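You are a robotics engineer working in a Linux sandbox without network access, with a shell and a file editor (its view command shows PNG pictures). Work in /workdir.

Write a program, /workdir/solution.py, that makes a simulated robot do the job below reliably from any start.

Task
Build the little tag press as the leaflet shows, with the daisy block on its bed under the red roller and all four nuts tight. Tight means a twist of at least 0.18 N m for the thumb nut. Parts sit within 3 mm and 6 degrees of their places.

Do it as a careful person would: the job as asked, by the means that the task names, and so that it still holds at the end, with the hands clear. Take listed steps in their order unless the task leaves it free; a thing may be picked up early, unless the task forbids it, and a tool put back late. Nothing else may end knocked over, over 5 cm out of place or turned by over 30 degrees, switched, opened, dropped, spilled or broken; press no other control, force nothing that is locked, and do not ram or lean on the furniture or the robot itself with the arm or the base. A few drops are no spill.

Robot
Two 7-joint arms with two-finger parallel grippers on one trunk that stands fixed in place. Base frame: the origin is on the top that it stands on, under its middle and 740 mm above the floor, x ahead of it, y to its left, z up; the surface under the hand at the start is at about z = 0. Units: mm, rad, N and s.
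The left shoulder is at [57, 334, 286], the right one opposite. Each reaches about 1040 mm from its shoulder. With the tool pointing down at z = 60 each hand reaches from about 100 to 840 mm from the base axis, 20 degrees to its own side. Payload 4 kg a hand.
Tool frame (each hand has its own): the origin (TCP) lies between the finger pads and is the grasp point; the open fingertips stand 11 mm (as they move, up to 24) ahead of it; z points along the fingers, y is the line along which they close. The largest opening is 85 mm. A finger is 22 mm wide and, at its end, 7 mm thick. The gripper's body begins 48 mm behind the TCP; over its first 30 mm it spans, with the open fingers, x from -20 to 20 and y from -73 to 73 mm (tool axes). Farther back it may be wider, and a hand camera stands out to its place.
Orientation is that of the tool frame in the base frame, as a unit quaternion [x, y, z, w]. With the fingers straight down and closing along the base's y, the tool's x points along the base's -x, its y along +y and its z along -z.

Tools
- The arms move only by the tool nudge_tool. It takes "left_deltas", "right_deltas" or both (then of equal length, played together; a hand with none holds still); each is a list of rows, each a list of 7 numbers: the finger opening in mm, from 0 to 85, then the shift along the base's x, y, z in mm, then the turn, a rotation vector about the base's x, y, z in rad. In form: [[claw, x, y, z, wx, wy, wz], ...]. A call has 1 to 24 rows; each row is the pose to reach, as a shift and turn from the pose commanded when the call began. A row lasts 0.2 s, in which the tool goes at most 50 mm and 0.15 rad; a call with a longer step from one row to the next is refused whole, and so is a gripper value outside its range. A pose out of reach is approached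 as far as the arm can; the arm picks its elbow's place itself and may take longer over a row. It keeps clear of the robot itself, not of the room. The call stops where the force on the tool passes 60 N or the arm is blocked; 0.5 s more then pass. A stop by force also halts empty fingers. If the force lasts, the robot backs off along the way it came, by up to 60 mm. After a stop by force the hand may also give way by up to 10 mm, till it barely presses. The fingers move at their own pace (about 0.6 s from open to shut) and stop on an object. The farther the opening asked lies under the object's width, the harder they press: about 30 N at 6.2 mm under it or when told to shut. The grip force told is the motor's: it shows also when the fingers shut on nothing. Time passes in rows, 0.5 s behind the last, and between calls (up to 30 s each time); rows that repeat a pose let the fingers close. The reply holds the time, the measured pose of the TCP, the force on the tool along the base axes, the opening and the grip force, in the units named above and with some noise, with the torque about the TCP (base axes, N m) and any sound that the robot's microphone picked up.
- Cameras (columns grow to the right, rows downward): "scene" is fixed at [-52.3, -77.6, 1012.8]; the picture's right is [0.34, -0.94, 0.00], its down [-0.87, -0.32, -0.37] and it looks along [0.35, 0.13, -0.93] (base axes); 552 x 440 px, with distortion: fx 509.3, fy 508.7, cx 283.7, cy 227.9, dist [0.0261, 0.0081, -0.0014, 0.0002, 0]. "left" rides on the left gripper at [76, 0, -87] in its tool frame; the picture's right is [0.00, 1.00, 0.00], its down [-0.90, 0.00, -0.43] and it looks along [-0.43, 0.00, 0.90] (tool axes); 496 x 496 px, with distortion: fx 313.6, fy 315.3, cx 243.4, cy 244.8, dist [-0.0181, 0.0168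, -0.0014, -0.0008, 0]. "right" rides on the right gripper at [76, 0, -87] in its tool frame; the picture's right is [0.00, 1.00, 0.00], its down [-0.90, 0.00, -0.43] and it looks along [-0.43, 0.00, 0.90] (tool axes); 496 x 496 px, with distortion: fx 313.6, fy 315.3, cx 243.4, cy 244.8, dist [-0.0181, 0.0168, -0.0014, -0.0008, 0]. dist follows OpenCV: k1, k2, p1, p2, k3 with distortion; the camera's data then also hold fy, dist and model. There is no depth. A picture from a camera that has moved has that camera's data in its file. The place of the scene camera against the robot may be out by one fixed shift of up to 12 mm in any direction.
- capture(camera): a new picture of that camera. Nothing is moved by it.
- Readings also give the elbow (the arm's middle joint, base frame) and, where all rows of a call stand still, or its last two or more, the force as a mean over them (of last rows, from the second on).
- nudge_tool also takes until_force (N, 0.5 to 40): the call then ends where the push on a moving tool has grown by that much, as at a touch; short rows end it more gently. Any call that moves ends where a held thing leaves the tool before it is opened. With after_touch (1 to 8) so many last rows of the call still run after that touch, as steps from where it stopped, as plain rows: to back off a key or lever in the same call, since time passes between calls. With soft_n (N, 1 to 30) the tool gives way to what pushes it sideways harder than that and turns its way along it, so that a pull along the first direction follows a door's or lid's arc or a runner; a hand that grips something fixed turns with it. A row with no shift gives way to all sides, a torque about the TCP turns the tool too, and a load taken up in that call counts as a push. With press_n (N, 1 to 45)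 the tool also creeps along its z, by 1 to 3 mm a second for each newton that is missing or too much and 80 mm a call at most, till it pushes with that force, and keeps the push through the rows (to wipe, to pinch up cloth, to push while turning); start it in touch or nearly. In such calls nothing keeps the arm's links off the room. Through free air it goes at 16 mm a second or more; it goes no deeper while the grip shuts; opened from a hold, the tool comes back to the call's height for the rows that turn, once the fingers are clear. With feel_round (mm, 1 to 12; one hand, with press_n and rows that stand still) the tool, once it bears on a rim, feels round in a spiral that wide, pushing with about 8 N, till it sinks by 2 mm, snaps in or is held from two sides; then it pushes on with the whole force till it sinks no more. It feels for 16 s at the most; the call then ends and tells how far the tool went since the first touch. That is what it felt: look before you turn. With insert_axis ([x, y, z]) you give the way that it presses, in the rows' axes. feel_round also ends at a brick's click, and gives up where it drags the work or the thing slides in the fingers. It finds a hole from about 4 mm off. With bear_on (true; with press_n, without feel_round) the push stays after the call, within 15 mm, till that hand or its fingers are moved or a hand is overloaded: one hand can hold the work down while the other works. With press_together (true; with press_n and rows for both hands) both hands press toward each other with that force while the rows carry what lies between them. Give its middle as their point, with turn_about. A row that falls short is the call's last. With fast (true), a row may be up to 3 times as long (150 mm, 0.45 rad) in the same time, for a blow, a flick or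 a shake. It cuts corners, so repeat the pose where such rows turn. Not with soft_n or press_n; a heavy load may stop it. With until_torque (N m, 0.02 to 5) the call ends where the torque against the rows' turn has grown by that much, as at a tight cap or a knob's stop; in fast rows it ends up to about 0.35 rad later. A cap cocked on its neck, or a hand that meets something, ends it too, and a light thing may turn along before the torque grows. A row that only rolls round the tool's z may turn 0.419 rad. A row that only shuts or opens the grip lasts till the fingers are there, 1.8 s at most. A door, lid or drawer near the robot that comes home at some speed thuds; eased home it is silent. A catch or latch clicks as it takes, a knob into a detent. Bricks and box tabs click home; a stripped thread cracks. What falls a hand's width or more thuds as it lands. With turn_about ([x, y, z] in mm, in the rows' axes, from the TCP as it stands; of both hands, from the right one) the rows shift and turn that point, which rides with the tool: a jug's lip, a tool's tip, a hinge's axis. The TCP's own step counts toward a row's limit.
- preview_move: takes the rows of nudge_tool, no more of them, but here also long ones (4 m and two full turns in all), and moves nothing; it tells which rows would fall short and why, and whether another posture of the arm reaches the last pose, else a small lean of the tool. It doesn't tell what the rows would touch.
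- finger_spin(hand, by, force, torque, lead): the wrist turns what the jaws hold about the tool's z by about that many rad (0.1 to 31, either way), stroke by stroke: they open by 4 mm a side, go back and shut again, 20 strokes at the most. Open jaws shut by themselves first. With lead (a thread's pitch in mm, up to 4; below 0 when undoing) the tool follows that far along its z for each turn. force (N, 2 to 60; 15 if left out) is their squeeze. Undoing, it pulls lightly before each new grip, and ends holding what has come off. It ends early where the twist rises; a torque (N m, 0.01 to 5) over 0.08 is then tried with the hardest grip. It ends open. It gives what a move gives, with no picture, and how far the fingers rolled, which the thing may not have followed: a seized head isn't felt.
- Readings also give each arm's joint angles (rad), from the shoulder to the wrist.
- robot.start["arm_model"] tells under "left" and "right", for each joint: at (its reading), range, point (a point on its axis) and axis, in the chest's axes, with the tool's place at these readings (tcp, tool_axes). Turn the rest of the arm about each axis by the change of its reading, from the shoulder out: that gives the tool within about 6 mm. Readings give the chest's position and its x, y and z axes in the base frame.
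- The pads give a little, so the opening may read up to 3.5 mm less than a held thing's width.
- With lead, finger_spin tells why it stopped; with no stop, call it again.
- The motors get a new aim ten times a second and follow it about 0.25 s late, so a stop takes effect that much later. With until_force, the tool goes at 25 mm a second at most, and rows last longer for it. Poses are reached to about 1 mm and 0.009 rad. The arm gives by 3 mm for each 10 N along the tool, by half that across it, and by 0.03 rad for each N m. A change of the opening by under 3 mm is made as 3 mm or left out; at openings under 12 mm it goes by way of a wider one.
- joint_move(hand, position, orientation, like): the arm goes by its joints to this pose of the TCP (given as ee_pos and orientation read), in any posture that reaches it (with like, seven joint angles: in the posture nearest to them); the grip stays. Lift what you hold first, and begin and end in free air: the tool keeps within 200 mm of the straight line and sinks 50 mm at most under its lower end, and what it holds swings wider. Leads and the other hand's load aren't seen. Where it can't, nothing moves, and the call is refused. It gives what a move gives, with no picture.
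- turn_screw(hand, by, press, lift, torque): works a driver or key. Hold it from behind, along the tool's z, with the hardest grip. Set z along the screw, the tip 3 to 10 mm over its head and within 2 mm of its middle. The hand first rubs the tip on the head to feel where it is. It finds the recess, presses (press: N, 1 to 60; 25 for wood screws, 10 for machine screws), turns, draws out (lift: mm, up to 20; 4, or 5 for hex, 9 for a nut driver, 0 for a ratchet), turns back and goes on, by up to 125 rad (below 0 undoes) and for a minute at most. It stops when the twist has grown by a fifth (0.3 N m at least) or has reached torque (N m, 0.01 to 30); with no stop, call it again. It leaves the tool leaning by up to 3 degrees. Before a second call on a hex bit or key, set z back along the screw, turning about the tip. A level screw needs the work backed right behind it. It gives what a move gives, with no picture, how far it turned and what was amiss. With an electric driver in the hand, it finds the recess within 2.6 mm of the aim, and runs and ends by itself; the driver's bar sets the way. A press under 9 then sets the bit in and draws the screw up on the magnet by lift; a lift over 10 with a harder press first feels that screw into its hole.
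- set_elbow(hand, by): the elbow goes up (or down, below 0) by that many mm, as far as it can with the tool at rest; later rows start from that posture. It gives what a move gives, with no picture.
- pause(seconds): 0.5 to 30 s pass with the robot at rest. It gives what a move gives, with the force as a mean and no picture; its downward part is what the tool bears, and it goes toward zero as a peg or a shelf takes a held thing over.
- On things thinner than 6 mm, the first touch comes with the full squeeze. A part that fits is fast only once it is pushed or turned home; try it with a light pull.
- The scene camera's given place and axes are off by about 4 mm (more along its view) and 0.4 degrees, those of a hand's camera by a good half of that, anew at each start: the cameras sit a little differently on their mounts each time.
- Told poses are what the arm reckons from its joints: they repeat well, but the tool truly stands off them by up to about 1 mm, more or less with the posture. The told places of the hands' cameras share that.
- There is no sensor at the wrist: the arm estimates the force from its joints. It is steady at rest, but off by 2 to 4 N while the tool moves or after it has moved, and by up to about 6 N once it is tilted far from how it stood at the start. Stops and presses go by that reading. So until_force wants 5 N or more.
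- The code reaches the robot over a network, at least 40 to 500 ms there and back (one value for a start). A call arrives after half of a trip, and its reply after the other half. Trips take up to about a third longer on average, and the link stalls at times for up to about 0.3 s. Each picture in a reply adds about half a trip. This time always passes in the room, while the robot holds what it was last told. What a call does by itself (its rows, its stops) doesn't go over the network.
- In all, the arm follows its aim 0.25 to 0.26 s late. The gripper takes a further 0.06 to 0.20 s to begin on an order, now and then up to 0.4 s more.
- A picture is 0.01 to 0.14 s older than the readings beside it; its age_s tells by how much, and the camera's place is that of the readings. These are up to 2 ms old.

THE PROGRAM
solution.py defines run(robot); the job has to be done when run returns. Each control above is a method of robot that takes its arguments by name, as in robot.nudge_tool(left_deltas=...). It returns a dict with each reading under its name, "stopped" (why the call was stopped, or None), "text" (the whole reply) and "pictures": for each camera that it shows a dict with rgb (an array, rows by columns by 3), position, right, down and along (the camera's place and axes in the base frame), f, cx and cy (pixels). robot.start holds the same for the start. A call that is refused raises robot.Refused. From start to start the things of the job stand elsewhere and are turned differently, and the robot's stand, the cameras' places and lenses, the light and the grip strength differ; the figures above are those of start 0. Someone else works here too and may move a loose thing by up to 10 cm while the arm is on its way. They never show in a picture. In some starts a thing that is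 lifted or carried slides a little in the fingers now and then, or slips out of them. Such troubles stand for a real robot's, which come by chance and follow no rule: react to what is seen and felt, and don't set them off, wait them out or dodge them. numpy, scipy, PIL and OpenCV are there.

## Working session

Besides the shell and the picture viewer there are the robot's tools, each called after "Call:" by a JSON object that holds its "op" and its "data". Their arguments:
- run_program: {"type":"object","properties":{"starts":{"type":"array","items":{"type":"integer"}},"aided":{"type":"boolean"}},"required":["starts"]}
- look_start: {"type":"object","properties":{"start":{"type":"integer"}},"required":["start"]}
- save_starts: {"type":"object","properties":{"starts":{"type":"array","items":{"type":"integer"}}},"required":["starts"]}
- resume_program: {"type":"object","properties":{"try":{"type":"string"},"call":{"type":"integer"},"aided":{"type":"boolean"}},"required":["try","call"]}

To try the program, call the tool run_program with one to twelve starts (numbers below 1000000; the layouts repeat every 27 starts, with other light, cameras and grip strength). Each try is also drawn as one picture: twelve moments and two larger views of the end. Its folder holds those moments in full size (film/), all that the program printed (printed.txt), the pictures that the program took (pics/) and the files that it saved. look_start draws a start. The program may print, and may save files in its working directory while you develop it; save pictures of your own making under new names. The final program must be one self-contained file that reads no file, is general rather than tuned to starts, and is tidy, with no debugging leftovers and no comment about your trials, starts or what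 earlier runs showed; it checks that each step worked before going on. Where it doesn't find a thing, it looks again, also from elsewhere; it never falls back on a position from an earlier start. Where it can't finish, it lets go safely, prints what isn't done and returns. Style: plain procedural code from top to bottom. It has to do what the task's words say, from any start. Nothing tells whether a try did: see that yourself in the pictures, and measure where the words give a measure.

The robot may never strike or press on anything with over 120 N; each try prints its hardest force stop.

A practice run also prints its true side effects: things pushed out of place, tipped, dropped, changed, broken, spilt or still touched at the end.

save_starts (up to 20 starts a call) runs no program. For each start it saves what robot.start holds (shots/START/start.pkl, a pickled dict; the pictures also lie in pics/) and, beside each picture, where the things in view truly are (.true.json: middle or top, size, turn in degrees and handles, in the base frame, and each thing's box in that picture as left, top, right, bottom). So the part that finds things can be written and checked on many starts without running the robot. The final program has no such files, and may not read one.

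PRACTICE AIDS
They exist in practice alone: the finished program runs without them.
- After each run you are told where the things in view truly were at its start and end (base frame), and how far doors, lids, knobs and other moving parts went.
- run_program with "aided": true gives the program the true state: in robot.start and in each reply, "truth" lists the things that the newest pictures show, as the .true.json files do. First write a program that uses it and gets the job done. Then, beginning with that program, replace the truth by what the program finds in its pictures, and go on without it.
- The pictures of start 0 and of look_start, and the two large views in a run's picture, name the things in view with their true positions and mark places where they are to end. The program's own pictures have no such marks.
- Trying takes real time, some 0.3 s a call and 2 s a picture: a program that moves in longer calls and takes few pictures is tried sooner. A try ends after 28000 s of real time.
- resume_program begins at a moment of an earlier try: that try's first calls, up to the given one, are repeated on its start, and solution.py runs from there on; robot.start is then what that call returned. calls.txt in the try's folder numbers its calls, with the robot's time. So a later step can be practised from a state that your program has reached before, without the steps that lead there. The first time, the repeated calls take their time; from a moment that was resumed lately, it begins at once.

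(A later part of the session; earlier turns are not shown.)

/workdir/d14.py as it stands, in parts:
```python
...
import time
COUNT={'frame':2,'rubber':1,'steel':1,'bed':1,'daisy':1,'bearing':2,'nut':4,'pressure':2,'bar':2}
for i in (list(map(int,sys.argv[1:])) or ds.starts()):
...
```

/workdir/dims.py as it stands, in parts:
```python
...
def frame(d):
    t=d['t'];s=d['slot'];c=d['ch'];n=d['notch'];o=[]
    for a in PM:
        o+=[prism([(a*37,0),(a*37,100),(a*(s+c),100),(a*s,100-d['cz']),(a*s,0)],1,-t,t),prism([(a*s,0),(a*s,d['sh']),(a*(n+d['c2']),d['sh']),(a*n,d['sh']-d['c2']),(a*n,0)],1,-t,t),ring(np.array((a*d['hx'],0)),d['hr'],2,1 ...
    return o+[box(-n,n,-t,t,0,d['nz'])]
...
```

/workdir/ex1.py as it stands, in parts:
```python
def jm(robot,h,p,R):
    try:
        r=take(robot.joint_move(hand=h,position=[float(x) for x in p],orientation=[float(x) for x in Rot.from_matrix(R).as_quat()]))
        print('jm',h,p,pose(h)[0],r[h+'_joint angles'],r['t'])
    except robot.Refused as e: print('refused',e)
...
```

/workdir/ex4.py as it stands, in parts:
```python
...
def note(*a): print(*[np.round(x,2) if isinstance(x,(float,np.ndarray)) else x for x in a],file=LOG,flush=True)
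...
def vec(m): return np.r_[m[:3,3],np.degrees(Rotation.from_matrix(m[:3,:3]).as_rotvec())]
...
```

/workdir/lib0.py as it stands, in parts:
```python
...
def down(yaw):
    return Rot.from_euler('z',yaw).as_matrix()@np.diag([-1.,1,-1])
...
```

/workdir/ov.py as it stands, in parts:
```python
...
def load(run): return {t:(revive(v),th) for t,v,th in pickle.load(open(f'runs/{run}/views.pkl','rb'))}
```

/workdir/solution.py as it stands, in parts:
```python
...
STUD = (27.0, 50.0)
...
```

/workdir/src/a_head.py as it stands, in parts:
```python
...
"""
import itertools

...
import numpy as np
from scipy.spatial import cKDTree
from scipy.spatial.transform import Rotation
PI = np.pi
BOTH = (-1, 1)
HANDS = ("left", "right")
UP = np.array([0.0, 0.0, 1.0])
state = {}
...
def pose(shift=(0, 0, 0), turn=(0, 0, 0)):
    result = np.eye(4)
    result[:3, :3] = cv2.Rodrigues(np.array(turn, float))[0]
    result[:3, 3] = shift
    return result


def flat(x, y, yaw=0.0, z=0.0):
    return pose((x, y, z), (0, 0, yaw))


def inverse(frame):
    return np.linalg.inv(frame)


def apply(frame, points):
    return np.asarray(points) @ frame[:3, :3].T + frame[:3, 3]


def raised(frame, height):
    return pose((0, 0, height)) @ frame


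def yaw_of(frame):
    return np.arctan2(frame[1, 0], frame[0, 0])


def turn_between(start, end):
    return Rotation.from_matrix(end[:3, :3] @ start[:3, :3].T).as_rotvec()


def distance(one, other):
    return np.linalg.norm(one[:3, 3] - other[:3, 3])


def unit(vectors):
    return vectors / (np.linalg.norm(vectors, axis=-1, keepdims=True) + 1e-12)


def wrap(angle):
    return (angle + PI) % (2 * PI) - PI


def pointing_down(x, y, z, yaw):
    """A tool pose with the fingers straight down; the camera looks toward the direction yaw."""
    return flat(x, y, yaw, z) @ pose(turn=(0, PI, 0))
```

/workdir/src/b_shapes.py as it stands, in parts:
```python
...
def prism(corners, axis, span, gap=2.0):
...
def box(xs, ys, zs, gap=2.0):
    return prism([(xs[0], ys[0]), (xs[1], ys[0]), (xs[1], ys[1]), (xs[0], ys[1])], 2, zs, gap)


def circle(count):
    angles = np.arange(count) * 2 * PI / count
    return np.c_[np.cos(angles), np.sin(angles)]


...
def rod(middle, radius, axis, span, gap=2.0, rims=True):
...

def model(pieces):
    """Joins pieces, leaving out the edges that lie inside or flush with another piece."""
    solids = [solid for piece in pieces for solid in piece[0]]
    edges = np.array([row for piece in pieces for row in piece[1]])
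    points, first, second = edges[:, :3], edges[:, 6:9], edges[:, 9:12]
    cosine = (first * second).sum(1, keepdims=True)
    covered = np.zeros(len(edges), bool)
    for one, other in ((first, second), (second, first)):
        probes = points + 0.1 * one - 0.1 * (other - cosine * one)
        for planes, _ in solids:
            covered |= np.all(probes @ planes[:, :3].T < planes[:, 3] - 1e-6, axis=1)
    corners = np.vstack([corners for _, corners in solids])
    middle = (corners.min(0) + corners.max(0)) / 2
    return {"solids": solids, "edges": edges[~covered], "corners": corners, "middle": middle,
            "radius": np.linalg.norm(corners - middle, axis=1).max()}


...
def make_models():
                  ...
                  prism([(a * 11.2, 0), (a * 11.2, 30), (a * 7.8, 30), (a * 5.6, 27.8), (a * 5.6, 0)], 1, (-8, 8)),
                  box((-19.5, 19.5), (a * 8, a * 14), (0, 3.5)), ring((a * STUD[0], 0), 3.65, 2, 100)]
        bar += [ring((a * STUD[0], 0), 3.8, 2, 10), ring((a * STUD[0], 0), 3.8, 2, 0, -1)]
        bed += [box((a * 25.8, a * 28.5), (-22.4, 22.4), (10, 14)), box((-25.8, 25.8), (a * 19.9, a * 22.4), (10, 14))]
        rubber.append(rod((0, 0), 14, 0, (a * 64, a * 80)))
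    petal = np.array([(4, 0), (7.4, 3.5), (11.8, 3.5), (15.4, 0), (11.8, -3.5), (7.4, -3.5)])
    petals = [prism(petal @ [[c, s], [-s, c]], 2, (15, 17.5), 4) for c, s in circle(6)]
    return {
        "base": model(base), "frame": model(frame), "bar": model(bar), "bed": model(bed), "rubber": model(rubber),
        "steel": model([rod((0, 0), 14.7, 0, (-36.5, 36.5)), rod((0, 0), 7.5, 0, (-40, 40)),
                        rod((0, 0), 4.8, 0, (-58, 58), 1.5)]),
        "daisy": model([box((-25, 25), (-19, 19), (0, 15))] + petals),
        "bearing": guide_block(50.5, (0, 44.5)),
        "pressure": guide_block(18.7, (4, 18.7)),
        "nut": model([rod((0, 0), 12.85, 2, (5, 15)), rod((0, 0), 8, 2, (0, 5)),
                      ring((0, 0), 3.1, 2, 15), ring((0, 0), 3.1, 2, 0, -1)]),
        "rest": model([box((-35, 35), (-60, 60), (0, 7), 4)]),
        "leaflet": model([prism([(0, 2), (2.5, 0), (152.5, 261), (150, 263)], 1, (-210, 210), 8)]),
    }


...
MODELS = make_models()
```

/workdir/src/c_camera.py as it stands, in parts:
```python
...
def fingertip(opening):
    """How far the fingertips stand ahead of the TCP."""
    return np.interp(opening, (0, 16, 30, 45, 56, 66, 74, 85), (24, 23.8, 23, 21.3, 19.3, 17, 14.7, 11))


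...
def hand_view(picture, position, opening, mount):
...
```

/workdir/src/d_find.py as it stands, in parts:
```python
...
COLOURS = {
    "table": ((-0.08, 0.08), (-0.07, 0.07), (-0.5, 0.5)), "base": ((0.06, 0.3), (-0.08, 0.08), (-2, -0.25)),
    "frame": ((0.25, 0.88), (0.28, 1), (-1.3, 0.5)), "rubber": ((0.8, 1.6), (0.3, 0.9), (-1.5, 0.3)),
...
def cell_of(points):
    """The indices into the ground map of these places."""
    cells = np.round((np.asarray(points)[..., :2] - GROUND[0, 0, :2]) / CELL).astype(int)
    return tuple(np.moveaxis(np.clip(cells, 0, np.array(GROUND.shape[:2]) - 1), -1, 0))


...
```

```bash
cd /workdir
python - <<'EOF'
s=open('src/d_find.py').read()
s=s.replace('"table": ((-0.08, 0.08), (-0.07, 0.07), (-0.5, 0.5))','"table": ((-0.08, 0.08), (-0.07, 0.07), (-0.7, 0.5))')
open('src/d_find.py','w').write(s)
s=open('src/b_shapes.py').read()
s=s.replace('''def model(pieces):''','''def surface(solids, gap):
    """Points spread over the faces of these solids."""
    points = []
    for _, corners in solids:
        low, high = np.split(corners, 2)
        outline = np.vstack([np.linspace(start, end, int(np.linalg.norm(end - start) / gap) + 1, endpoint=False)
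                             for start, end in zip(low, np.roll(low, -1, 0))])
        centre, rise = low.mean(0), high[0] - low[0]
        points += [outline + part * rise for part in np.linspace(0, 1, int(np.linalg.norm(rise) / gap) + 2)]
        for part in np.arange(1, 0, -gap / np.linalg.norm(outline - centre, axis=1).max())[1:]:
            points += [centre + part * (outline - centre), centre + part * (outline - centre) + rise]
    points = np.vstack(points)
    return points[np.unique(np.round(points / (0.7 * gap)), axis=0, return_index=True)[1]]


def model(pieces, gap=6.0):''')
s=s.replace('''            "radius": np.linalg.norm(corners - middle, axis=1).max()}''','''            "half": corners.max(0) - middle, "radius": np.linalg.norm(corners - middle, axis=1).max(),
            "cloud": surface(solids, gap)}''')
s=s.replace('"base": model(base),','"base": model(base, 9),')
a=s.index('        "rest": model(');b=s.index('    }\n\n\nSTUD')
s=s[:a]+'''        "rest": model([box((-35, 35), (-60, 60), (0, 8), 4)], 9),
        "leaflet": model([prism([(0, 2), (2.5, 0), (152.5, 261), (150, 263)], 1, (-210, 210), 8)], 16),
        "easels": model([prism([(10, 0), (150, 245), (200, 0)], 1, (-210, 210), 1e3),
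                         prism([(225, 0), (255, 275), (300, 275), (460, 0)], 1, (-340, 340), 1e3)], 25),
        "stand": model([rod((0, 0), 50, 2, (0, 90), 1e3), box((-110, 80), (-28, 28), (90, 115), 1e3),
                        prism([(-25, 115), (22, 115), (-160, 800), (-207, 800)], 1, (-22, 22), 1e3),
                        *(rod((60, a * 330), 49, 2, (0, 335), 1e3) for a in BOTH)], 16),
'''+s[b:]
open('src/b_shapes.py','w').write(s)
EOF
cat > src/e_arm.py <<'EOF'
# ---------------------------------------------------------------- the arms

UPPER_ARM, FOREARM, WRIST = 420.8, 314.4, 309.5
SIDE = {"left": 1, "right": -1}
SWIVELS = (0.3, 0.0, 0.6, -0.3)


def shoulder(hand):
    point = state["start"]["arm_model"][hand]["point"]
    return np.add(state["start"]["chest position"], (point[0][0], point[0][1], point[1][2]))


def euler_angles(matrices):
    return [np.arctan2(matrices[:, 1, 2], matrices[:, 0, 2]), np.arccos(np.clip(matrices[:, 2, 2], -1, 1)),
            np.arctan2(matrices[:, 2, 1], -matrices[:, 2, 0])]


def swivelled(hand, tools, swivel):
    """For tool poses with the elbow swung outward by swivel: joint angles, elbow, and room to the joints' limits."""
    side, root = SIDE[hand], shoulder(hand)
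    lines = tools[:, :3, 3] - WRIST * tools[:, :3, 2] - root
    span = np.linalg.norm(lines, axis=1, keepdims=True)
    length, lines = np.clip(span, 150, UPPER_ARM + FOREARM - 1), unit(lines)
    along = (UPPER_ARM ** 2 - FOREARM ** 2 + length ** 2) / (2 * length)
    upward = unit(UP - lines[:, 2:] * lines)
    outward = np.cos(swivel) * upward + np.sin(swivel) * side * np.cross(upward, lines)
    upper = (along * lines + np.sqrt(UPPER_ARM ** 2 - along ** 2) * outward) / UPPER_ARM
    lower = (length * lines - UPPER_ARM * upper) / FOREARM
    hinge = unit(np.cross(upper, lower))
    first = euler_angles(np.stack([np.cross(hinge, upper), hinge, upper], 2))
    last = euler_angles(np.stack([np.cross(hinge, lower), hinge, lower], 1) @ tools[:, :3, :3] * (-1, -1, 1))
    bend = np.arccos(np.clip((upper * lower).sum(1), -1, 1))
    joints = np.column_stack([*first, bend, *last]) * (-side, 1, side, 1, side, 1, side)
    low, high = np.transpose(state["start"]["arm_model"][hand]["range"])
    stretch = (UPPER_ARM + FOREARM - 8 - span[:, 0]) / 100
    return joints, root + UPPER_ARM * upper, np.minimum(np.minimum(joints - low, high - joints).min(1), stretch)


def postures(hand, tools):
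    """The roomiest posture for each tool pose: joint angles, elbow, and room to the limits (below 0: out of reach)."""
    tools = np.reshape(tools, (-1, 4, 4))
    joints, elbows, rooms = map(np.array, zip(*(swivelled(hand, tools, swivel) for swivel in SWIVELS)))
    best = np.minimum(rooms, 0.25).argmax(0), np.arange(len(tools))
    return joints[best], elbows[best], np.minimum(rooms[best], rooms[1, :] + 0.2)


def command(name, **arguments):
    reply = getattr(state["robot"], name)(**arguments)
    if "left_ee_pos" in reply:
        state["reply"] = reply
    return reply


def reading(hand, name):
    return state["reply"][f"{hand}_{name}"]


def tool_pose(hand):
    return pose(reading(hand, "ee_pos"), Rotation.from_quat(reading(hand, "orientation")).as_rotvec())


def look(hand):
    picture = command("capture", camera=hand)["pictures"][hand]
    return hand_view(picture, reading(hand, "ee_pos"), reading(hand, "opening"), state["mount"][hand])


def swing_to(hand, tool):
    """Goes by the joints to a pose high in free air. Tells whether the tool came there."""
    try:
        command("joint_move", hand=hand, position=tool[:3, 3].tolist(), like=postures(hand, tool)[0][0].tolist(),
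                orientation=Rotation.from_matrix(tool[:3, :3]).as_quat().tolist())
    except state["robot"].Refused:
        return False
    return distance(tool_pose(hand), tool) < 15


def between(start, end, parts):
    """Poses at these parts of the straight way from start to end."""
    turn, shift, attitude = turn_between(start, end), end[:3, 3] - start[:3, 3], pose(-start[:3, 3]) @ start
    return [pose(start[:3, 3] + shift * part, turn * part) @ attitude for part in parts]


def as_rows(start, poses, claw):
    return [[float(claw), *(goal[:3, 3] - start[:3, 3]).tolist(), *turn_between(start, goal).tolist()] for goal in poses]


def in_steps(poses, step, turn):
    """Evenly spaced poses along these corners, at most step mm and turn rad apart."""
    spans = [max(distance(a, b) / step, np.linalg.norm(turn_between(a, b)) / turn, 1e-6) for a, b in zip(poses, poses[1:])]
    marks = np.interp(np.linspace(0, sum(spans), int(sum(spans)) + 2)[1:], np.cumsum([0, *spans]), range(len(poses)))
    legs = np.minimum(marks.astype(int), len(spans) - 1)
    return [between(poses[leg], poses[leg + 1], [mark - leg])[0] for leg, mark in zip(legs, marks)]


def move(hand, goals, step=40.0, **options):
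    """Goes through these poses in straight lines. Tells whether the tool came to the last one."""
    poses = [tool_pose(hand)]
    poses += in_steps([*poses, *goals], step, 0.125)
    for first in range(1, len(poses), 23):
        batch = poses[first:first + 23]
        rows = as_rows(poses[first - 1], batch + batch[-1:], state["claw"][hand])
        reply = command("nudge_tool", **{hand + "_deltas": rows}, **options)
        if reply["stopped"] or distance(tool_pose(hand), batch[-1]) > 5:
            note("move ends", reply["stopped"], extras(reply), vec(inverse(batch[-1]) @ tool_pose(hand)))  #DEV
            return False
    return True


def set_claw(hand, opening):
    state["claw"][hand] = float(np.clip(opening, 0, 85))
    command("nudge_tool", **{hand + "_deltas": [[state["claw"][hand], 0, 0, 0, 0, 0, 0]]})
    return reading(hand, "opening")


EOF
cat > src/f_room.py <<'EOF'
# ---------------------------------------------------------------- keeping clear of things

# The hand behind its fingers, as boxes in the tool frame (x, y and z ranges), mirrored in y.
HAND_BOXES = [((-41, 41), (0, 41), (-160, -72)), ((-58, 0), (0, 23), (-123, -82)), ((0, 103), (0, 19), (-118, -80)),
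              ((0, 88), (0, 48), (-181, -132)), ((-49, 49), (0, 49), (-350, -160))]
LINK_RADIUS = 52


def place_of(part):
    return part["pose"] if part["seat"] is None else state["press"] @ part["seat"]


def press_things(but=None):
    built = [part for part in state["parts"] if part["seat"] is not None and part is not but]
    return [(MODELS["base"], state["press"])] + [(MODELS[part["kind"]], place_of(part)) for part in built]


def table_things(but=None):
    loose = [part for part in state["parts"] if part["seat"] is None and part["pose"] is not None and part is not but]
    return state["fixed"] + [(MODELS[part["kind"]], part["pose"]) for part in loose]


def known_things(but=None):
    return press_things(but) + table_things(but)


def obstacles(hand, things):
    """Spheres (x, y, z, radius) that cover these things and the other arm."""
    other = HANDS[hand == "left"]
    tool = tool_pose(other)
    joints = [shoulder(other), reading(other, "elbow"), apply(tool, (0, 0, -WRIST)), apply(tool, (0, 0, -60))]
    arm = np.vstack([np.linspace(start, end, 10) for start, end in zip(joints, joints[1:])])
    points = np.vstack([apply(frame, shape["cloud"]) for shape, frame in things])
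    return np.vstack([np.c_[points, np.full(len(points), 0.5)], np.c_[arm, np.repeat((60, 60, 105), 10)]])


def hand_boxes(opening):
    inner, tip = opening / 2, fingertip(opening)
    boxes = np.array([((-11, 11), (inner, inner + 7.5), (tip - 38, tip)),
                      ((-14, 14), (inner, inner + 21), (tip - 55, tip - 22)),
                      ((-21, 21), (0, min(74, inner + 48)), (-100, tip - 52)), *HAND_BOXES])
    return boxes.mean(2), (boxes[..., 1] - boxes[..., 0]) / 2


def box_gap(points, radii, middles, halves):
    """How near these spheres come to these boxes."""
    outside = np.maximum(np.abs(points[:, None] - middles) - halves, 0)
    return (np.sqrt((outside ** 2).sum(2)) - radii[:, None]).min(initial=50.0)


def lowest(tools, opening):
    """The height of the hand's lowest corner, for each tool pose."""
    middles, halves = hand_boxes(opening)
    slopes = tools[..., 2, :3]
    corners = slopes[..., [0, 2]] @ middles[:, [0, 2]].T - np.abs(slopes[..., 1:2]) * middles[:, 1] - np.abs(slopes) @ halves.T
    return tools[..., 2, 3] + corners.min(-1)


def part_gap(kind, frame, spheres):
    shape = MODELS[kind]
    local = (spheres[:, :3] - frame[:3, 3]) @ frame[:3, :3]
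    return box_gap(local, spheres[:, 3], shape["middle"][None], shape["half"][None])


def clearance(hand, tool, elbow, opening, spheres, load=None):
    """How near the hand, the forearm and a load (its kind, and its pose in the tool frame) come to anything."""
    upper_arm = np.c_[np.linspace(shoulder(hand), elbow, 6)[1:4], np.full(3, LINK_RADIUS)]
    both = np.vstack([spheres, upper_arm])
    local = (both[:, :3] - tool[:3, 3]) @ tool[:3, :3]
    local[:, 1] = np.abs(local[:, 1])
    near = np.all(np.abs(local - (20, 0, -160)) < (110, 105, 220) + both[:, 3:], axis=1)
    gap = box_gap(local[near], both[near, 3], *hand_boxes(opening))
    tall = spheres[spheres[:, 2] > 130]
    forearm = apply(tool, (0, 0, -WRIST)) - elbow
    along = np.clip((tall[:, :3] - elbow) @ forearm / (forearm @ forearm), 0, 1)[:, None]
    gap = min(gap, (np.linalg.norm(tall[:, :3] - elbow - along * forearm, axis=1) - tall[:, 3]).min() - LINK_RADIUS)
    return gap if load is None else min(gap, part_gap(load[0], tool @ load[1], spheres))


def underside(tools, opening, load):
    """The height of the lowest point of the hand and its load."""
    heights = lowest(tools, opening)
    if load is None:
        return heights
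    corners = apply(load[1], MODELS[load[0]]["corners"])
    return np.minimum(heights, tools[..., 2, 3] + (tools[..., 2, :3] @ corners.T).min(-1))


def way_grid(hand, start, goal):
    """Tool poses by progress, height and sidestep: the tool circles its shoulder and turns as its wrist allows."""
    root, ends = shoulder(hand)[:2], (start, goal)
    offsets = np.array([end[:2, 3] for end in ends]) - root
    radii, bearings = np.linalg.norm(offsets, axis=1), np.arctan2(offsets[:, 1], offsets[:, 0])
    tilts = [Rotation.align_vectors([end[:3, 2]], [-UP])[0] for end in ends]
    yaws = [yaw_of(tilt.inv().as_matrix() @ end[:3, :3]) for tilt, end in zip(tilts, ends)]
    roll = postures(hand, goal)[0][0, 6] - reading(hand, "joint angles")[6]
    expected = bearings[1] - bearings[0] - SIDE[hand] * roll
    turn = expected + wrap(yaws[1] - yaws[0] - expected)
    length = np.hypot(radii[1] - radii[0], radii.max() * (bearings[1] - bearings[0]))
    parts = np.linspace(0, 1, 3 + int(max(length / 25, abs(turn) / 0.18, (tilts[0].inv() * tilts[1]).magnitude() / 0.08)))
    leans = np.outer(1 - parts, tilts[0].as_rotvec()) + np.outer(parts, tilts[1].as_rotvec())
    headings = Rotation.from_rotvec(np.outer(yaws[0] + parts * turn, UP)) * Rotation.from_rotvec((PI, 0, 0))
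    grid = np.tile(np.eye(4), (len(parts), len(WAY_HEIGHTS), len(WAY_SIDES), 1, 1))
    grid[..., :3, :3] = (Rotation.from_rotvec(leans) * headings).as_matrix()[:, None, None]
    radius = np.interp(parts, (0, 1), radii)[:, None, None] + WAY_SIDES
    bearing = np.interp(parts, (0, 1), bearings)[:, None, None]
    grid[..., 0, 3], grid[..., 1, 3] = root[0] + radius * np.cos(bearing), root[1] + radius * np.sin(bearing)
    grid[..., 2, 3] = WAY_HEIGHTS[:, None]
    return grid


def find_way(hand, start, goal, opening, load=None):
    """A clear way between two tool poses, high enough to pass over any loose part but no higher, or None."""
    spheres, grid = obstacles(hand, known_things()), way_grid(hand, start, goal)
    first, last = ((step, int(np.abs(WAY_HEIGHTS - end[2, 3]).argmin()), int(np.abs(WAY_SIDES).argmin()))
                   for step, end in ((0, start), (len(grid) - 1, goal)))
    grid[first], grid[last] = start, goal
    _, elbows, rooms = postures(hand, grid)
    elbows, rooms = elbows.reshape(*grid.shape[:3], 3), rooms.reshape(grid.shape[:3])
    heights = underside(grid, opening, load)
    floor = 14 + max(apply(frame, shape["corners"])[:, 2].max() for shape, frame in table_things() if shape["radius"] < 100)
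    tolls = 1 + 8 * (heights < floor) + heights / (100 if load else 400) + 20 * np.maximum(0.25 - rooms, 0)
    gaps = {node: clearance(hand, grid[node], elbows[node], opening, spheres, load) for node in (first, last)}
    queue, came_from = [(0.0, 0.0, first, None)], {}
    while queue and last not in came_from:
        _, cost, node, previous = heapq.heappop(queue)
        if node in came_from:
            continue
        if node not in gaps:
            gaps[node] = clearance(hand, grid[node], elbows[node], opening, spheres, load)
        needed = min(22, *(gaps[end] - 1 + 0.1 * distance(grid[node], grid[end]) for end in (first, last)))
        if gaps[node] < max(needed, 1) and previous is not None:
            continue
        came_from[node] = previous
        for shift in itertools.product((0, 1), (-1, 0, 1), (-1, 0, 1)):
            new = tuple(int(index) for index in np.add(node, shift))
            if all(0 <= index < size for index, size in zip(new, grid.shape)) and new not in came_from:
                if rooms[new] > min(0.05, rooms[first], rooms[last]) - 0.01 and heights[new] > 8:
                    total = cost + np.linalg.norm(shift) * (tolls[new] + (tolls[node] - tolls[new]) * (shift[0] > 0) / 2)
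                    heapq.heappush(queue, (total + 1.3 * (last[0] - new[0]), total, new, node))
    if last not in came_from:
        return None
    nodes = [last]
    while came_from[nodes[-1]] is not None:
        nodes.append(came_from[nodes[-1]])
    return [grid[node] for node in reversed(nodes)]


WAY_HEIGHTS = np.arange(30.0, 500, 22)
WAY_SIDES = np.arange(-250.0, 301, 25)


EOF
sed -i 's/^import itertools/import heapq\nimport itertools/' src/a_head.py
```

```text
(no output)
```

```bash
cd /workdir && cat > src/g_grips.py <<'EOF'
# ---------------------------------------------------------------- choosing grips

X, Y = np.eye(3)[:2]
SPOKES = [np.array([c, s, 0]) for c, s in circle(12)[:6]]

# The leaflet's steps: the kind of part and its seats in the base plate's frame.
STEPS = [
    ("frame", [flat(0, b * STUD[1], 0, 17) for b in BOTH]),
    ("steel", [flat(0, 0, PI / 2, 37)]),
    ("bed", [flat(0, 0, 0, 52)]),
    ("daisy", [flat(0, 0, 0, 62)]),
    ("bearing", [flat(0, b * STUD[1], 0, 47) for b in BOTH]),
    ("rubber", [flat(0, 0, PI / 2, 96)]),
    ("pressure", [flat(0, b * STUD[1], 0, 97.5) for b in BOTH]),
    ("bar", [flat(0, b * STUD[1], 0, 117) for b in BOTH]),
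    ("nut", [flat(a * STUD[0], b * STUD[1], 0, 127) for a, b in ((1, 1), (-1, -1), (1, -1), (-1, 1))]),
]

# The height of a part's origin at which it begins to engage with the press.
ENTRY = {"frame": 138, "steel": 123, "bed": 60, "daisy": 66, "bearing": 117, "rubber": 123, "pressure": 117,
         "bar": 138, "nut": 138}

# Grips from above that leave the fingers room on the press: closing line, width, and where the fingertips are.
SEAT_GRIPS = {
    "frame": [(X, 74, (0, 0, 75))], "steel": [(Y, 29, (0, 0, -7))], "rubber": [(Y, 32, (0, 0, -7))],
    "bed": [(X, 57, (0, 0, 10.7))], "daisy": [(X, 50, (0, 0, 6))], "bearing": [(Y, 22, (0, 0, 36))],
    "pressure": [(Y, 22, (0, 0, 10.5))], "bar": [(Y, 16, (0, 0, 2))], "nut": [(spoke, 26, (0, 0, 5)) for spoke in SPOKES],
}

# Pinches that serve from any side, to fetch a part or to stand it up: closing line, width and the point held.
PINCHES = {
    "frame": [(X, 74, (0, 0, 62)), (X, 74, (0, 0, 80)), (Y, 16, (24, 0, 85)), (Y, 16, (-24, 0, 85))],
    "steel": [(Y, 29, (0, 0, 0))], "rubber": [(Y, 32, (0, 0, 0))],
    "bed": [(Y, 56, (x, 0, 5)) for x in (0, -30, 30)], "daisy": [(X, 50, (0, 0, 8)), (Y, 38, (0, 0, 8))],
    "bearing": [(Y, 22, (0, 0, 28)), (X, 30, (0, 0, 28))], "pressure": [(Y, 22, (0, 0, 10)), (X, 30, (0, 0, 10))],
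    "bar": [(Y, 16, (0, 0, 5)), (X, 74, (0, 0, 5))], "nut": [(spoke, 26, (0, 0, 10)) for spoke in SPOKES],
}

# The sides on which a part can lie, besides its foot.
SIDES_DOWN = {"frame": [(0, 1, 0.06), X], "steel": [], "rubber": [], "bed": [UP], "daisy": [UP, X, Y],
              "bearing": [Y, X, UP], "pressure": [Y, X, UP], "bar": [Y], "nut": [UP, Y]}

BACK_OFF = 70
RELAY_COST = 25


def resting_poses(kind):
    turns = [pose(turn=Rotation.align_vectors([-UP], [down])[0].as_rotvec()) for down in (-UP, *SIDES_DOWN[kind])]
    return [raised(turn, -apply(turn, MODELS[kind]["corners"])[:, 2].min()) for turn in turns]


def grip_pose(closing, approach, width, tips):
    result = pose(tips - fingertip(width) * approach)
    result[:3, :3] = np.column_stack([np.cross(closing, approach), closing, approach])
    return result


@functools.cache
def grips(kind):
    """All grips on a kind of part: tool poses in its frame, widths, costs, and which of them serve on the press."""
    rows = [(grip_pose(a * closing, -UP, width, np.array(tips)), width, 0, True)
            for closing, width, tips in SEAT_GRIPS[kind] for a in BOTH]
    angles = np.radians(np.add.outer((0, 90, 180, 270), (0, 10, 20, 35, 45, 55, 70, 80))).ravel()
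    cloud = MODELS[kind]["cloud"]
    for (closing, width, point), a, angle, depth in itertools.product(PINCHES[kind], BOTH, angles, (-4, -1, 2, 5, 10)):
        approach = apply(pose(turn=closing * angle), -UP)
        grip = grip_pose(a * closing, approach, width, point + depth * approach)
        local = apply(inverse(grip), cloud)
        local[:, 1] = np.abs(local[:, 1])
        if box_gap(local, np.zeros(len(local)), *(half[2:] for half in hand_boxes(width))) > 4:
            off_centre = np.linalg.norm(point - MODELS[kind]["middle"])
            rows.append((grip, width, 3 + 0.7 * max(0, 7 - depth) + 0.12 * off_centre, False))
    return [np.array(column) for column in zip(*rows)]


def backed_off(tool, length=BACK_OFF):
    return tool @ pose((0, 0, -length))


def open_width(width):
    return min(85, width + 13)


def strain(hand, *tools):
    """A cost for how near these poses bring the arm to its limits; infinite where one is out of reach."""
    room = np.min([postures(hand, each)[2] for each in tools], axis=0)
    return np.where(room > 0.04, 30 * np.maximum(0.3 - room, 0) + 2 * np.maximum(0.6 - room, 0), np.inf)


def reach_costs(kind, place):
    """For each hand and grip, the cost of using it on a part at this place, not counting things in the way."""
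    poses, widths, base_costs, _ = grips(kind)
    tools, costs = place @ poses, np.full((len(HANDS), len(poses)), np.inf)
    tilt = np.arccos(np.clip(-tools[:, 2, 2], -1, 1))
    usable = (tilt < 1.03) & (np.abs(tools[:, 2, 1]) < 0.45)
    for width in np.unique(widths):
        usable[widths == width] &= lowest(tools[widths == width], width) > 0.9
    for row, hand in enumerate(HANDS if usable.any() else ()):
        some = tools[usable]
        costs[row, usable] = (base_costs + 5 * tilt)[usable] + strain(hand, some, backed_off(some), raised(some, 40))
    return costs


def grip_gap(hand, tool, width, spheres):
    """The least clearance of the hand on its way in to a grip and up from it."""
    tools = np.array([tool, *(backed_off(tool, length) for length in (15, 40, BACK_OFF)), raised(tool, 30)])
    gaps = []
    for each, elbow, opening in zip(tools, postures(hand, tools)[1], [open_width(width)] * 4 + [width]):
        gaps.append(clearance(hand, each, elbow, opening, spheres))
        if gaps[-1] < 0.3:
            break
    return min(gaps)


def seat_choices(hand, kind, seat, in_hand):
    """The equal ways round in which a held part can go into its seat, as (cost, seat), the best first."""
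    turns = 12 if kind == "nut" else 2
    seats = np.array([seat @ flat(0, 0, 2 * PI * k / turns) for k in range(turns)])
    tools = state["press"] @ seats @ inverse(in_hand)
    costs = strain(hand, tools, raised(tools, max(ENTRY[kind], 130) + 30 - seat[2, 3]))
    spheres = obstacles(hand, state["fixed"])
    gaps = np.array([clearance(hand, tool, elbow, 85, spheres) for tool, elbow in zip(tools, postures(hand, tools)[1])])
    costs += np.where(gaps > 8, 0.2 * np.maximum(40 - gaps, 0), np.inf)
    return [(costs[k], seats[k]) for k in np.argsort(costs) if np.isfinite(costs[k])]


def free_spots(part):
    """A few bare places on the table, well apart, where a part can be set down on its way to the press."""
    points = np.vstack([apply(frame, shape["cloud"])[:, :2] for shape, frame in known_things(part)])
    spots = GROUND[::4, ::4, :2].reshape(-1, 2)
    room = np.minimum(state["table"][cell_of(spots)], cKDTree(points).query(spots)[0])
    room -= np.linalg.norm(MODELS[part["kind"]]["half"][:2])
    costs = np.linalg.norm(spots - state["press"][:2, 3], axis=1) - 5 * np.minimum(room, 70)
    costs += 0.5 * np.linalg.norm(spots - place_of(part)[:2, 3], axis=1)
    for hand in HANDS:
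        costs += np.clip(np.abs(np.linalg.norm(spots - shoulder(hand)[:2], axis=1) - 470) - 170, 0, 60) * 3
    chosen = []
    for k in np.argsort(costs):
        if room[k] > 18 and len(chosen) < 10 and all(np.linalg.norm(spots[k] - other) > 90 for other in chosen):
            chosen.append(spots[k])
    return chosen


def relay_places(part):
    kind = part["kind"]
    rests = [rest for rest in resting_poses(kind) if rest[2, 2] > place_of(part)[2, 2] - 0.5]
    return [flat(*spot, yaw) @ pose(-apply(rest, MODELS[kind]["middle"]) * (1, 1, 0)) @ rest
            for spot in free_spots(part) for yaw in np.arange(12) * PI / 6 for rest in rests]


def cheapest_chain(costs, seat_costs):
    """The cheapest way from place 0 to the seat, as its cost and its (place, grip) pairs.

    costs holds, for each place, the cost of each grip there; seat_costs that of seating with each grip.
    """
    value = seat_costs
    for _ in range(4):
        to_go = (costs + value).min(1) + RELAY_COST
        to_go[0] = np.inf
        value = np.minimum(seat_costs, (costs + to_go[:, None]).min(0))
    chain, place = [], 0
    while len(chain) < 12:
        grip = (costs[place] + value).argmin()
        chain.append((place, grip))
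        if seat_costs[grip] <= value[grip]:
            break
        place = (costs[:, grip] + to_go).argmin()
        chain.append((place, grip))
    return (costs[0] + value).min(), chain


def plan_grip(part, seat, relay):
    """How best to take a part: hand, grip, width and, where it can't go straight to its seat, a place to set it down."""
    kind = part["kind"]
    poses, widths, _, serves = grips(kind)
    places = [place_of(part), *(relay_places(part) if relay else ())]
    spheres = {hand: obstacles(hand, known_things(part)) for hand in HANDS}
    seat_costs = np.full((len(HANDS), len(poses)), np.inf)
    for (row, hand), k in itertools.product(enumerate(HANDS), np.flatnonzero(serves)):
        seat_costs[row, k] = min([cost for cost, _ in seat_choices(hand, kind, seat, inverse(poses[k]))], default=np.inf)
    costs = np.array([reach_costs(kind, place).ravel() for place in places])
    checked = np.zeros(costs.shape, bool)
    for hand, tool in part["failed"]:
        alike = np.linalg.norm(((places[0] @ poses - tool) * (60, 60, 60, 0.3))[:, :3], axis=(1, 2)) < 12
        costs[0].reshape(len(HANDS), -1)[HANDS.index(hand), alike] += 12
    while True:
        total, chain = cheapest_chain(costs, seat_costs.ravel())
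        unchecked = [link for link in chain if not checked[link]]
        if np.isinf(total) or not unchecked:
            break
        if len(places) > 1 and not checked[0].any():
            unchecked = [(0, grip) for grip in np.flatnonzero(np.isfinite(costs[0]))]
        for place, grip in unchecked:
            hand, k = HANDS[grip // len(poses)], grip % len(poses)
            gap = grip_gap(hand, places[place] @ poses[k], widths[k], spheres[hand])
            if place == 0:
                costs[place, grip] += 0.8 * max(12 - gap, 0) + 1.5 * (hand != state["hand"]) if gap > 0.3 else np.inf
            else:
                costs[place, grip] += 0 if gap > 10 else np.inf
            checked[place, grip] = True
    if np.isinf(total):
        return None
    row, k = divmod(chain[0][1], len(poses))
    return {"cost": total, "hand": HANDS[row], "grip": poses[k], "width": widths[k], "part": part,
            "relay": places[chain[1][0]] if len(chain) > 1 else None}


EOF
sed -i 's/^import heapq/import functools\nimport heapq/' src/a_head.py
cat > pl.py <<'EOF'
import pickle,sys,glob,time
exec(''.join(open(f).read() for f in sorted(glob.glob('src/[a-g]_*.py'))))
def note(*a): pass
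def fake_pose(h,tool):
    j,e,r=postures(h,tool)
    state['reply'].update({h+'_ee_pos':tool[:3,3].tolist(),h+'_orientation':Rotation.from_matrix(tool[:3,:3]).as_quat().tolist(),h+'_elbow':e[0],h+'_joint angles':j[0]})
def park(h): return pointing_down(250,SIDE[h]*600,430,SIDE[h]*3.6)
def setup(i):
    F=pickle.load(open(f'v/found{i}.pkl','rb'))
    state.update(start=pickle.load(open(f'shots/{i}/start.pkl','rb')),reply={},press=F['base'],hand='left')
    state['parts']=[dict(kind=k,pose=p,seat=None,failed=[]) for k,p in F['found']]
    r=[p for k,p in F['found'] if k in('steel','rubber')]
    state['fixed']=[(MODELS['leaflet'],F['leaflet']),(MODELS['easels'],F['leaflet']),(MODELS['stand'],np.eye(4)),(MODELS['rest'],flat(*(r[0][:2,3]+r[1][:2,3])/2,yaw_of(r[0])))]
    bare=F['ground']>0
    for k,p in F['found']: bare|=np.linalg.norm(GROUND[...,:2]-p[:2,3],axis=2)<MODELS[k]['radius']+10
    q=apply(inverse(F['leaflet']),GROUND);bare&=q[...,0]<200
    state['table']=cv2.distanceTransform(np.pad(cv2.medianBlur(np.uint8(bare),5),1),cv2.DIST_L2,5)[1:-1,1:-1]*CELL
    for h in HANDS: fake_pose(h,park(h))
def go(h,goal,opening,load=None):
    t0=time.time();w=find_way(h,tool_pose(h),goal,opening,load);fake_pose(h,goal)
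    return ('NOWAY' if w is None else f'{len(w)}:{max(p[2,3] for p in w):.0f}')+(f'[{time.time()-t0:.0f}s]' if time.time()-t0>1.5 else '')
def simulate(verbose=True):
    for kind,seats in STEPS:
        for seat in seats:
            for attempt in range(5):
                t0=time.time()
                loose=[p for p in state['parts'] if p['kind']==kind and p['seat'] is None]
                plans=[pl for pl in (plan_grip(p,seat,False) for p in loose) if pl]
                if not plans or min(p['cost'] for p in plans)>RELAY_COST: plans+=[pl for pl in (plan_grip(p,seat,True) for p in loose) if pl]
                if not plans: print('  ',kind,'NO PLAN',[p['pose'][:2,3].round() for p in loose]);loose[0]['seat']=seat;break
                pl=min(plans,key=lambda p:p['cost']);h=pl['hand'];part=pl['part'];t1=time.time()-t0
                s=''
                if h!=state['hand']: s+='park '+go(state['hand'],park(state['hand']),85);state['hand']=h
                T=part['pose']@pl['grip'];w=pl['width'];load=(kind,inverse(pl['grip']))
                gap=grip_gap(h,T,w,obstacles(h,known_things(part)))
                s+=' to '+go(h,backed_off(T),open_width(w));fake_pose(h,raised(T,30));P=part['pose'];part['pose']=None
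                if pl['relay'] is None:
                    c,S=seat_choices(h,kind,seat,load[1])[0];G=raised(state['press']@S@pl['grip'],max(ENTRY[kind],130)+25-seat[2,3])
                    s+=' carry '+go(h,G,w,load);part['seat']=S;fake_pose(h,raised(G,max(0,215-G[2,3])))
                else:
                    G=pl['relay']@pl['grip'];s+=' relay '+go(h,raised(G,30),w,load)+str(pl['relay'][:2,3].round());part['pose']=pl['relay'];fake_pose(h,backed_off(G))
                if verbose or pl['relay'] is not None or 'NOWAY' in s or pl['cost']>9 or '[' in s:
                    print('  ',kind,h[0],P[:2,3].round(),f"cost {pl['cost']:.1f} tilt {np.degrees(np.arccos(-T[2,2])):.0f} gap {gap:.0f} room {postures(h,T)[2][0]:.2f} {t1:.0f}s",s,flush=True)
                if part['seat'] is not None: break
if __name__=='__main__':
    for i in map(int,sys.argv[2:]):
        print(i);setup(i);simulate(sys.argv[1]=='v')
EOF
python d14.py 19 >/dev/null; time python pl.py v 0
```

```text
0
   frame l [135. -74.] cost 0.1 tilt 0 gap 50 room 0.60 1s  to 41:430[7s] carry 20:253[4s]
   frame l [350. 307.] cost 3.5 tilt 0 gap 50 room 0.22 0s  to 11:253 carry 15:253[2s]
   steel l [274. 427.] cost 43.5 tilt 20 gap 5 room 0.31 2s  to 19:253 relay 15:118[6s][490. 480.]
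   steel l [490. 480.] cost 0.3 tilt 0 gap 50 room 0.71 0s  to 7:101 carry 23:184[5s]
   bed l [ 346. -180.] cost 0.3 tilt 0 gap 50 room 1.10 1s  to 18:215 carry 17:185[3s]
   daisy r [ 566. -201.] cost 27.3 tilt 0 gap 50 room 0.96 3s park 27:430[10s] to 29:430[4s] relay 14:96[4s][ 390. -220.]
   daisy r [ 390. -220.] cost 0.5 tilt 0 gap 50 room 0.35 0s  to 3:96 carry 20:184[4s]
   bearing r [ 428. -102.] cost 0.0 tilt 0 gap 50 room 0.65 0s  to 12:215 carry 15:228[3s]
   bearing r [199.  91.] cost 0.0 tilt 0 gap 32 room 0.68 0s  to 11:215 carry 12:228[3s]
   rubber l [273. 496.] cost 56.3 tilt 55 gap 3 room 0.26 8s park 41:430[18s] to 17:430[5s] relay 39:184[11s][ 350. -120.]
   rubber l [ 350. -120.] cost 0.2 tilt 0 gap 50 room 1.01 0s  to 21:102 carry 13:184[2s]
   pressure l [ 267. -300.] cost 0.2 tilt 0 gap 50 room 0.61 0s  to 22:215 carry 25:206[7s]
   pressure r [188. 169.] cost 26.8 tilt 0 gap 45 room 0.93 3s park 26:430[13s] to 50:430[13s] relay 24:74[3s][ 450. -160.]
   pressure r [ 450. -160.] cost 0.0 tilt 0 gap 50 room 0.61 0s  to 3:104 carry 15:206[5s]
   bar r [257. 293.] cost 0.0 tilt 0 gap 50 room 0.72 0s  to 12:215 carry 12:189[2s]
   bar l [ 141. -208.] cost 47.6 tilt 20 gap 38 room 0.66 2s park 46:430[25s] to 51:430[8s] relay 18:96[170. 100.]
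   bar l [170. 100.] cost 8.8 tilt 0 gap 40 room 0.05 0s  to 7:96 carry 10:189[3s]
   nut l [ 241. -204.] cost 0.4 tilt 0 gap 50 room 1.13 2s  to 16:215 carry 17:206[7s]
   nut l [239. -85.] cost 0.0 tilt 0 gap 50 room 0.70 1s  to 14:215 carry 14:191[3s]
   nut l [148.  -2.] cost 2.9 tilt 0 gap 9 room 0.33 1s  to 15:215 carry 17:191[7s]
   nut l [ 153. -300.] cost 38.0 tilt 20 gap 26 room 1.17 5s  to 27:215 relay 20:74[250. -60.]
   nut l [250. -60.] cost 0.1 tilt 0 gap 49 room 0.63 0s  to 8:98 carry 9:191[3s]
real	3m51.637s
user	3m51.600s
sys	0m0.193s
```

```bash
cd /workdir && python - <<'EOF'
s=open('src/f_room.py').read()
a=s.index('def obstacles');b=s.index('def hand_boxes')
s=s[:a]+'''def parked(hand):
    return pointing_down(250, SIDE[hand] * 600, 430, SIDE[hand] * 3.6)


def obstacles(hand, things):
    """Spheres (x, y, z, radius) that cover these things and the other arm, which is parked while this one moves."""
    other = HANDS[hand == "left"]
    tool = parked(other)
    joints = [shoulder(other), postures(other, tool)[1][0], apply(tool, (0, 0, -WRIST)), apply(tool, (0, 0, -60))]
    arm = np.vstack([np.linspace(start, end, 10) for start, end in zip(joints, joints[1:])])
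    points = np.vstack([apply(frame, shape["cloud"]) for shape, frame in things])
    spheres = np.vstack([np.c_[points, np.full(len(points), 0.5)], np.c_[arm, np.repeat((60, 60, 105), 10)]])
    return spheres, cKDTree(points)


def around(room, point, reach):
    """The spheres of a room that may lie within reach of a point."""
    spheres, tree = room
    return np.vstack([spheres[tree.query_ball_point(point, reach, return_sorted=False)], spheres[tree.n:]])


'''+s[b:]
a=s.index('def part_gap');b=s.index('def underside')
s=s[:a]+'''def part_gap(kind, frame, room):
    shape = MODELS[kind]
    spheres = around(room, apply(frame, shape["middle"]), shape["radius"] + 30)
    local = (spheres[:, :3] - frame[:3, 3]) @ frame[:3, :3]
    return box_gap(local, spheres[:, 3], shape["middle"][None], shape["half"][None])


def clearance(hand, tool, elbow, opening, room, load=None):
    """How near the hand, the forearm and a load (its kind, and its pose in the tool frame) come to anything."""
    root, wrist = shoulder(hand), apply(tool, (0, 0, -WRIST))
    upper_arm = [[*(root + part * (elbow - root)), LINK_RADIUS] for part in (0.2, 0.4, 0.6)]
    spheres = np.vstack([around(room, apply(tool, (0, 0, -160)), 225), upper_arm])
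    local = (spheres[:, :3] - tool[:3, 3]) @ tool[:3, :3]
    local[:, 1] = np.abs(local[:, 1])
    near = np.all(np.abs(local - (20, 0, -160)) < (110, 105, 220) + spheres[:, 3:], axis=1)
    gap = box_gap(local[near], spheres[near, 3], *hand_boxes(opening))
    spheres = around(room, (elbow + wrist) / 2, 200)
    along = np.clip((spheres[:, :3] - elbow) @ (wrist - elbow) / FOREARM ** 2, 0, 1)[:, None]
    apart = np.linalg.norm(spheres[:, :3] - elbow - along * (wrist - elbow), axis=1) - spheres[:, 3] - LINK_RADIUS
    return min(gap, apart.min(), part_gap(load[0], tool @ load[1], room) if load else gap)


'''+s[b:]
s=s.replace('.min(initial=50.0)','.min(initial=30.0)').replace('def hand_boxes','@functools.cache\ndef hand_boxes')
a=s.index('def find_way');b=s.index('WAY_HEIGHTS = ')
s=s[:a]+'''def find_way(hand, start, goal, opening, load=None):
    """A clear way between two tool poses, high enough to pass over any loose part but no higher, or None."""
    room, grid = obstacles(hand, known_things()), way_grid(hand, start, goal)
    shape, grid = grid.shape[:3], grid.reshape(-1, 4, 4)
    first, last = (np.ravel_multi_index((step, np.abs(WAY_HEIGHTS - end[2, 3]).argmin(), np.abs(WAY_SIDES).argmin()), shape)
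                   for step, end in ((0, start), (shape[0] - 1, goal)))
    grid[first], grid[last] = start, goal
    _, elbows, slack = postures(hand, grid)
    heights = underside(grid, opening, load)
    floor = 14 + max(apply(frame, thing["corners"])[:, 2].max() for thing, frame in table_things() if thing["radius"] < 100)
    tolls = 1 + heights / (100 if load else 400) + 20 * np.maximum(0.25 - slack, 0)
    usable = (slack > min(0.05, slack[first], slack[last]) - 0.01) & (heights > min(8, heights[first] - 1))
    nodes, links = np.indices(shape).reshape(3, -1).T, []
    for shift in itertools.product((0, 1), (-1, 0, 1), (-1, 0, 1)):
        source = np.flatnonzero(usable & np.all((nodes + shift >= 0) & (nodes + shift < shape), axis=1))
        target = np.ravel_multi_index((nodes[source] + shift).T, shape)
        too_low = (np.minimum(heights[source], heights[target]) < floor) & bool(shift[0] or shift[2])
        links.append(np.array([np.linalg.norm(shift) * (tolls[target] + 12 * too_low), source, target])[:, usable[target]])
    lengths, source, target = np.hstack(links)
    graph = csr_matrix((lengths, (source.astype(int), target.astype(int))), (len(grid), len(grid)))
    to_go = dijkstra(graph.T, indices=last)
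    end_gaps = {end: clearance(hand, grid[end], elbows[end], opening, room, load) for end in (first, last)}
    queue, came_from, tried = [(0.0, 0.0, first, None)], {}, set()
    while queue and last not in came_from:
        _, cost, node, previous = heapq.heappop(queue)
        if node in tried or np.isinf(to_go[node]):
            continue
        tried.add(node)
        needed = min(22, *(gap - 1 + 0.1 * distance(grid[node], grid[end]) for end, gap in end_gaps.items()))
        if node in end_gaps or clearance(hand, grid[node], elbows[node], opening, room, load) > max(needed, 1):
            came_from[node] = previous
            span = slice(graph.indptr[node], graph.indptr[node + 1])
            for new, length in zip(graph.indices[span].tolist(), graph.data[span].tolist()):
                if new not in tried:
                    heapq.heappush(queue, (cost + length + 1.4 * to_go[new], cost + length, new, node))
    way = [last] if last in came_from else []
    while way and way[-1] != first:
        way.append(came_from[way[-1]])
    return list(grid[way[::-1]]) or None


'''+s[b:]
open('src/f_room.py','w').write(s)
s=open('src/g_grips.py').read()
s=s.replace('spheres','room').replace('''    room = np.min([postures(hand, each)[2] for each in tools], axis=0)
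    return np.where(room > 0.04, 30 * np.maximum(0.3 - room, 0) + 2 * np.maximum(0.6 - room, 0), np.inf)''','''    slack = np.min([postures(hand, each)[2] for each in tools], axis=0)
    return np.where(slack > 0.04, 30 * np.maximum(0.3 - slack, 0) + 2 * np.maximum(0.6 - slack, 0), np.inf)''').replace('np.maximum(40 - gaps, 0)','np.maximum(30 - gaps, 0)')
open('src/g_grips.py','w').write(s)
s=open('src/a_head.py').read()
s=s.replace('from scipy.spatial import','from scipy.sparse import csr_matrix\nfrom scipy.sparse.csgraph import dijkstra\nfrom scipy.spatial import')
open('src/a_head.py','w').write(s)
EOF
export OMP_NUM_THREADS=1 OPENBLAS_NUM_THREADS=1; time python pl.py v 0
```

```text
0
   frame l [135. -74.] cost 0.1 tilt 0 gap 30 room 0.60 1s  to 41:430 carry 20:253
   frame l [350. 307.] cost 3.5 tilt 0 gap 30 room 0.22 0s  to 11:253 carry 15:253
   steel l [274. 427.] cost 43.5 tilt 20 gap 5 room 0.31 3s  to 19:253 relay 16:118[490. 480.]
   steel l [490. 480.] cost 0.3 tilt 0 gap 30 room 0.71 0s  to 7:101 carry 23:184
   bed l [ 346. -180.] cost 0.3 tilt 0 gap 30 room 1.10 1s  to 18:215 carry 17:185
   daisy r [ 566. -201.] cost 1.5 tilt 0 gap 30 room 0.96 0s park 27:430 to 29:430 carry 20:184
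   bearing r [ 428. -102.] cost 0.0 tilt 0 gap 30 room 0.65 0s  to 12:215 carry 15:228
   bearing r [199.  91.] cost 0.0 tilt 0 gap 30 room 0.68 0s  to 11:215 carry 12:228
   rubber l [273. 496.] cost 11.8 tilt 0 gap 8 room 0.11 0s park 41:430 to 15:430 carry 23:184
   pressure l [ 267. -300.] cost 0.2 tilt 0 gap 30 room 0.61 0s  to 22:215 carry 25:206
   pressure r [188. 169.] cost 1.5 tilt 0 gap 30 room 0.93 0s park 26:430 to 51:430 carry 9:206
   bar r [257. 293.] cost 0.0 tilt 0 gap 30 room 0.72 0s  to 12:215 carry 12:189
   bar l [ 141. -208.] cost 2.2 tilt 0 gap 30 room 0.37 0s park 46:430 to 55:430 carry 18:206
   nut l [ 241. -204.] cost 0.4 tilt 0 gap 30 room 1.13 3s  to 16:215 carry 17:206
   nut l [239. -85.] cost 0.0 tilt 0 gap 30 room 0.70 1s  to 14:215 carry 14:191
   nut l [148.  -2.] cost 2.9 tilt 0 gap 9 room 0.33 1s  to 15:215 carry 17:206
   nut l [ 153. -300.] cost 37.9 tilt 20 gap 26 room 1.17 5s  to 27:215 relay 20:74[430. -40.]
   nut l [430. -40.] cost 0.1 tilt 0 gap 27 room 0.96 1s  to 8:98 carry 9:191
real	0m23.402s
user	0m23.061s
sys	0m0.296s
```

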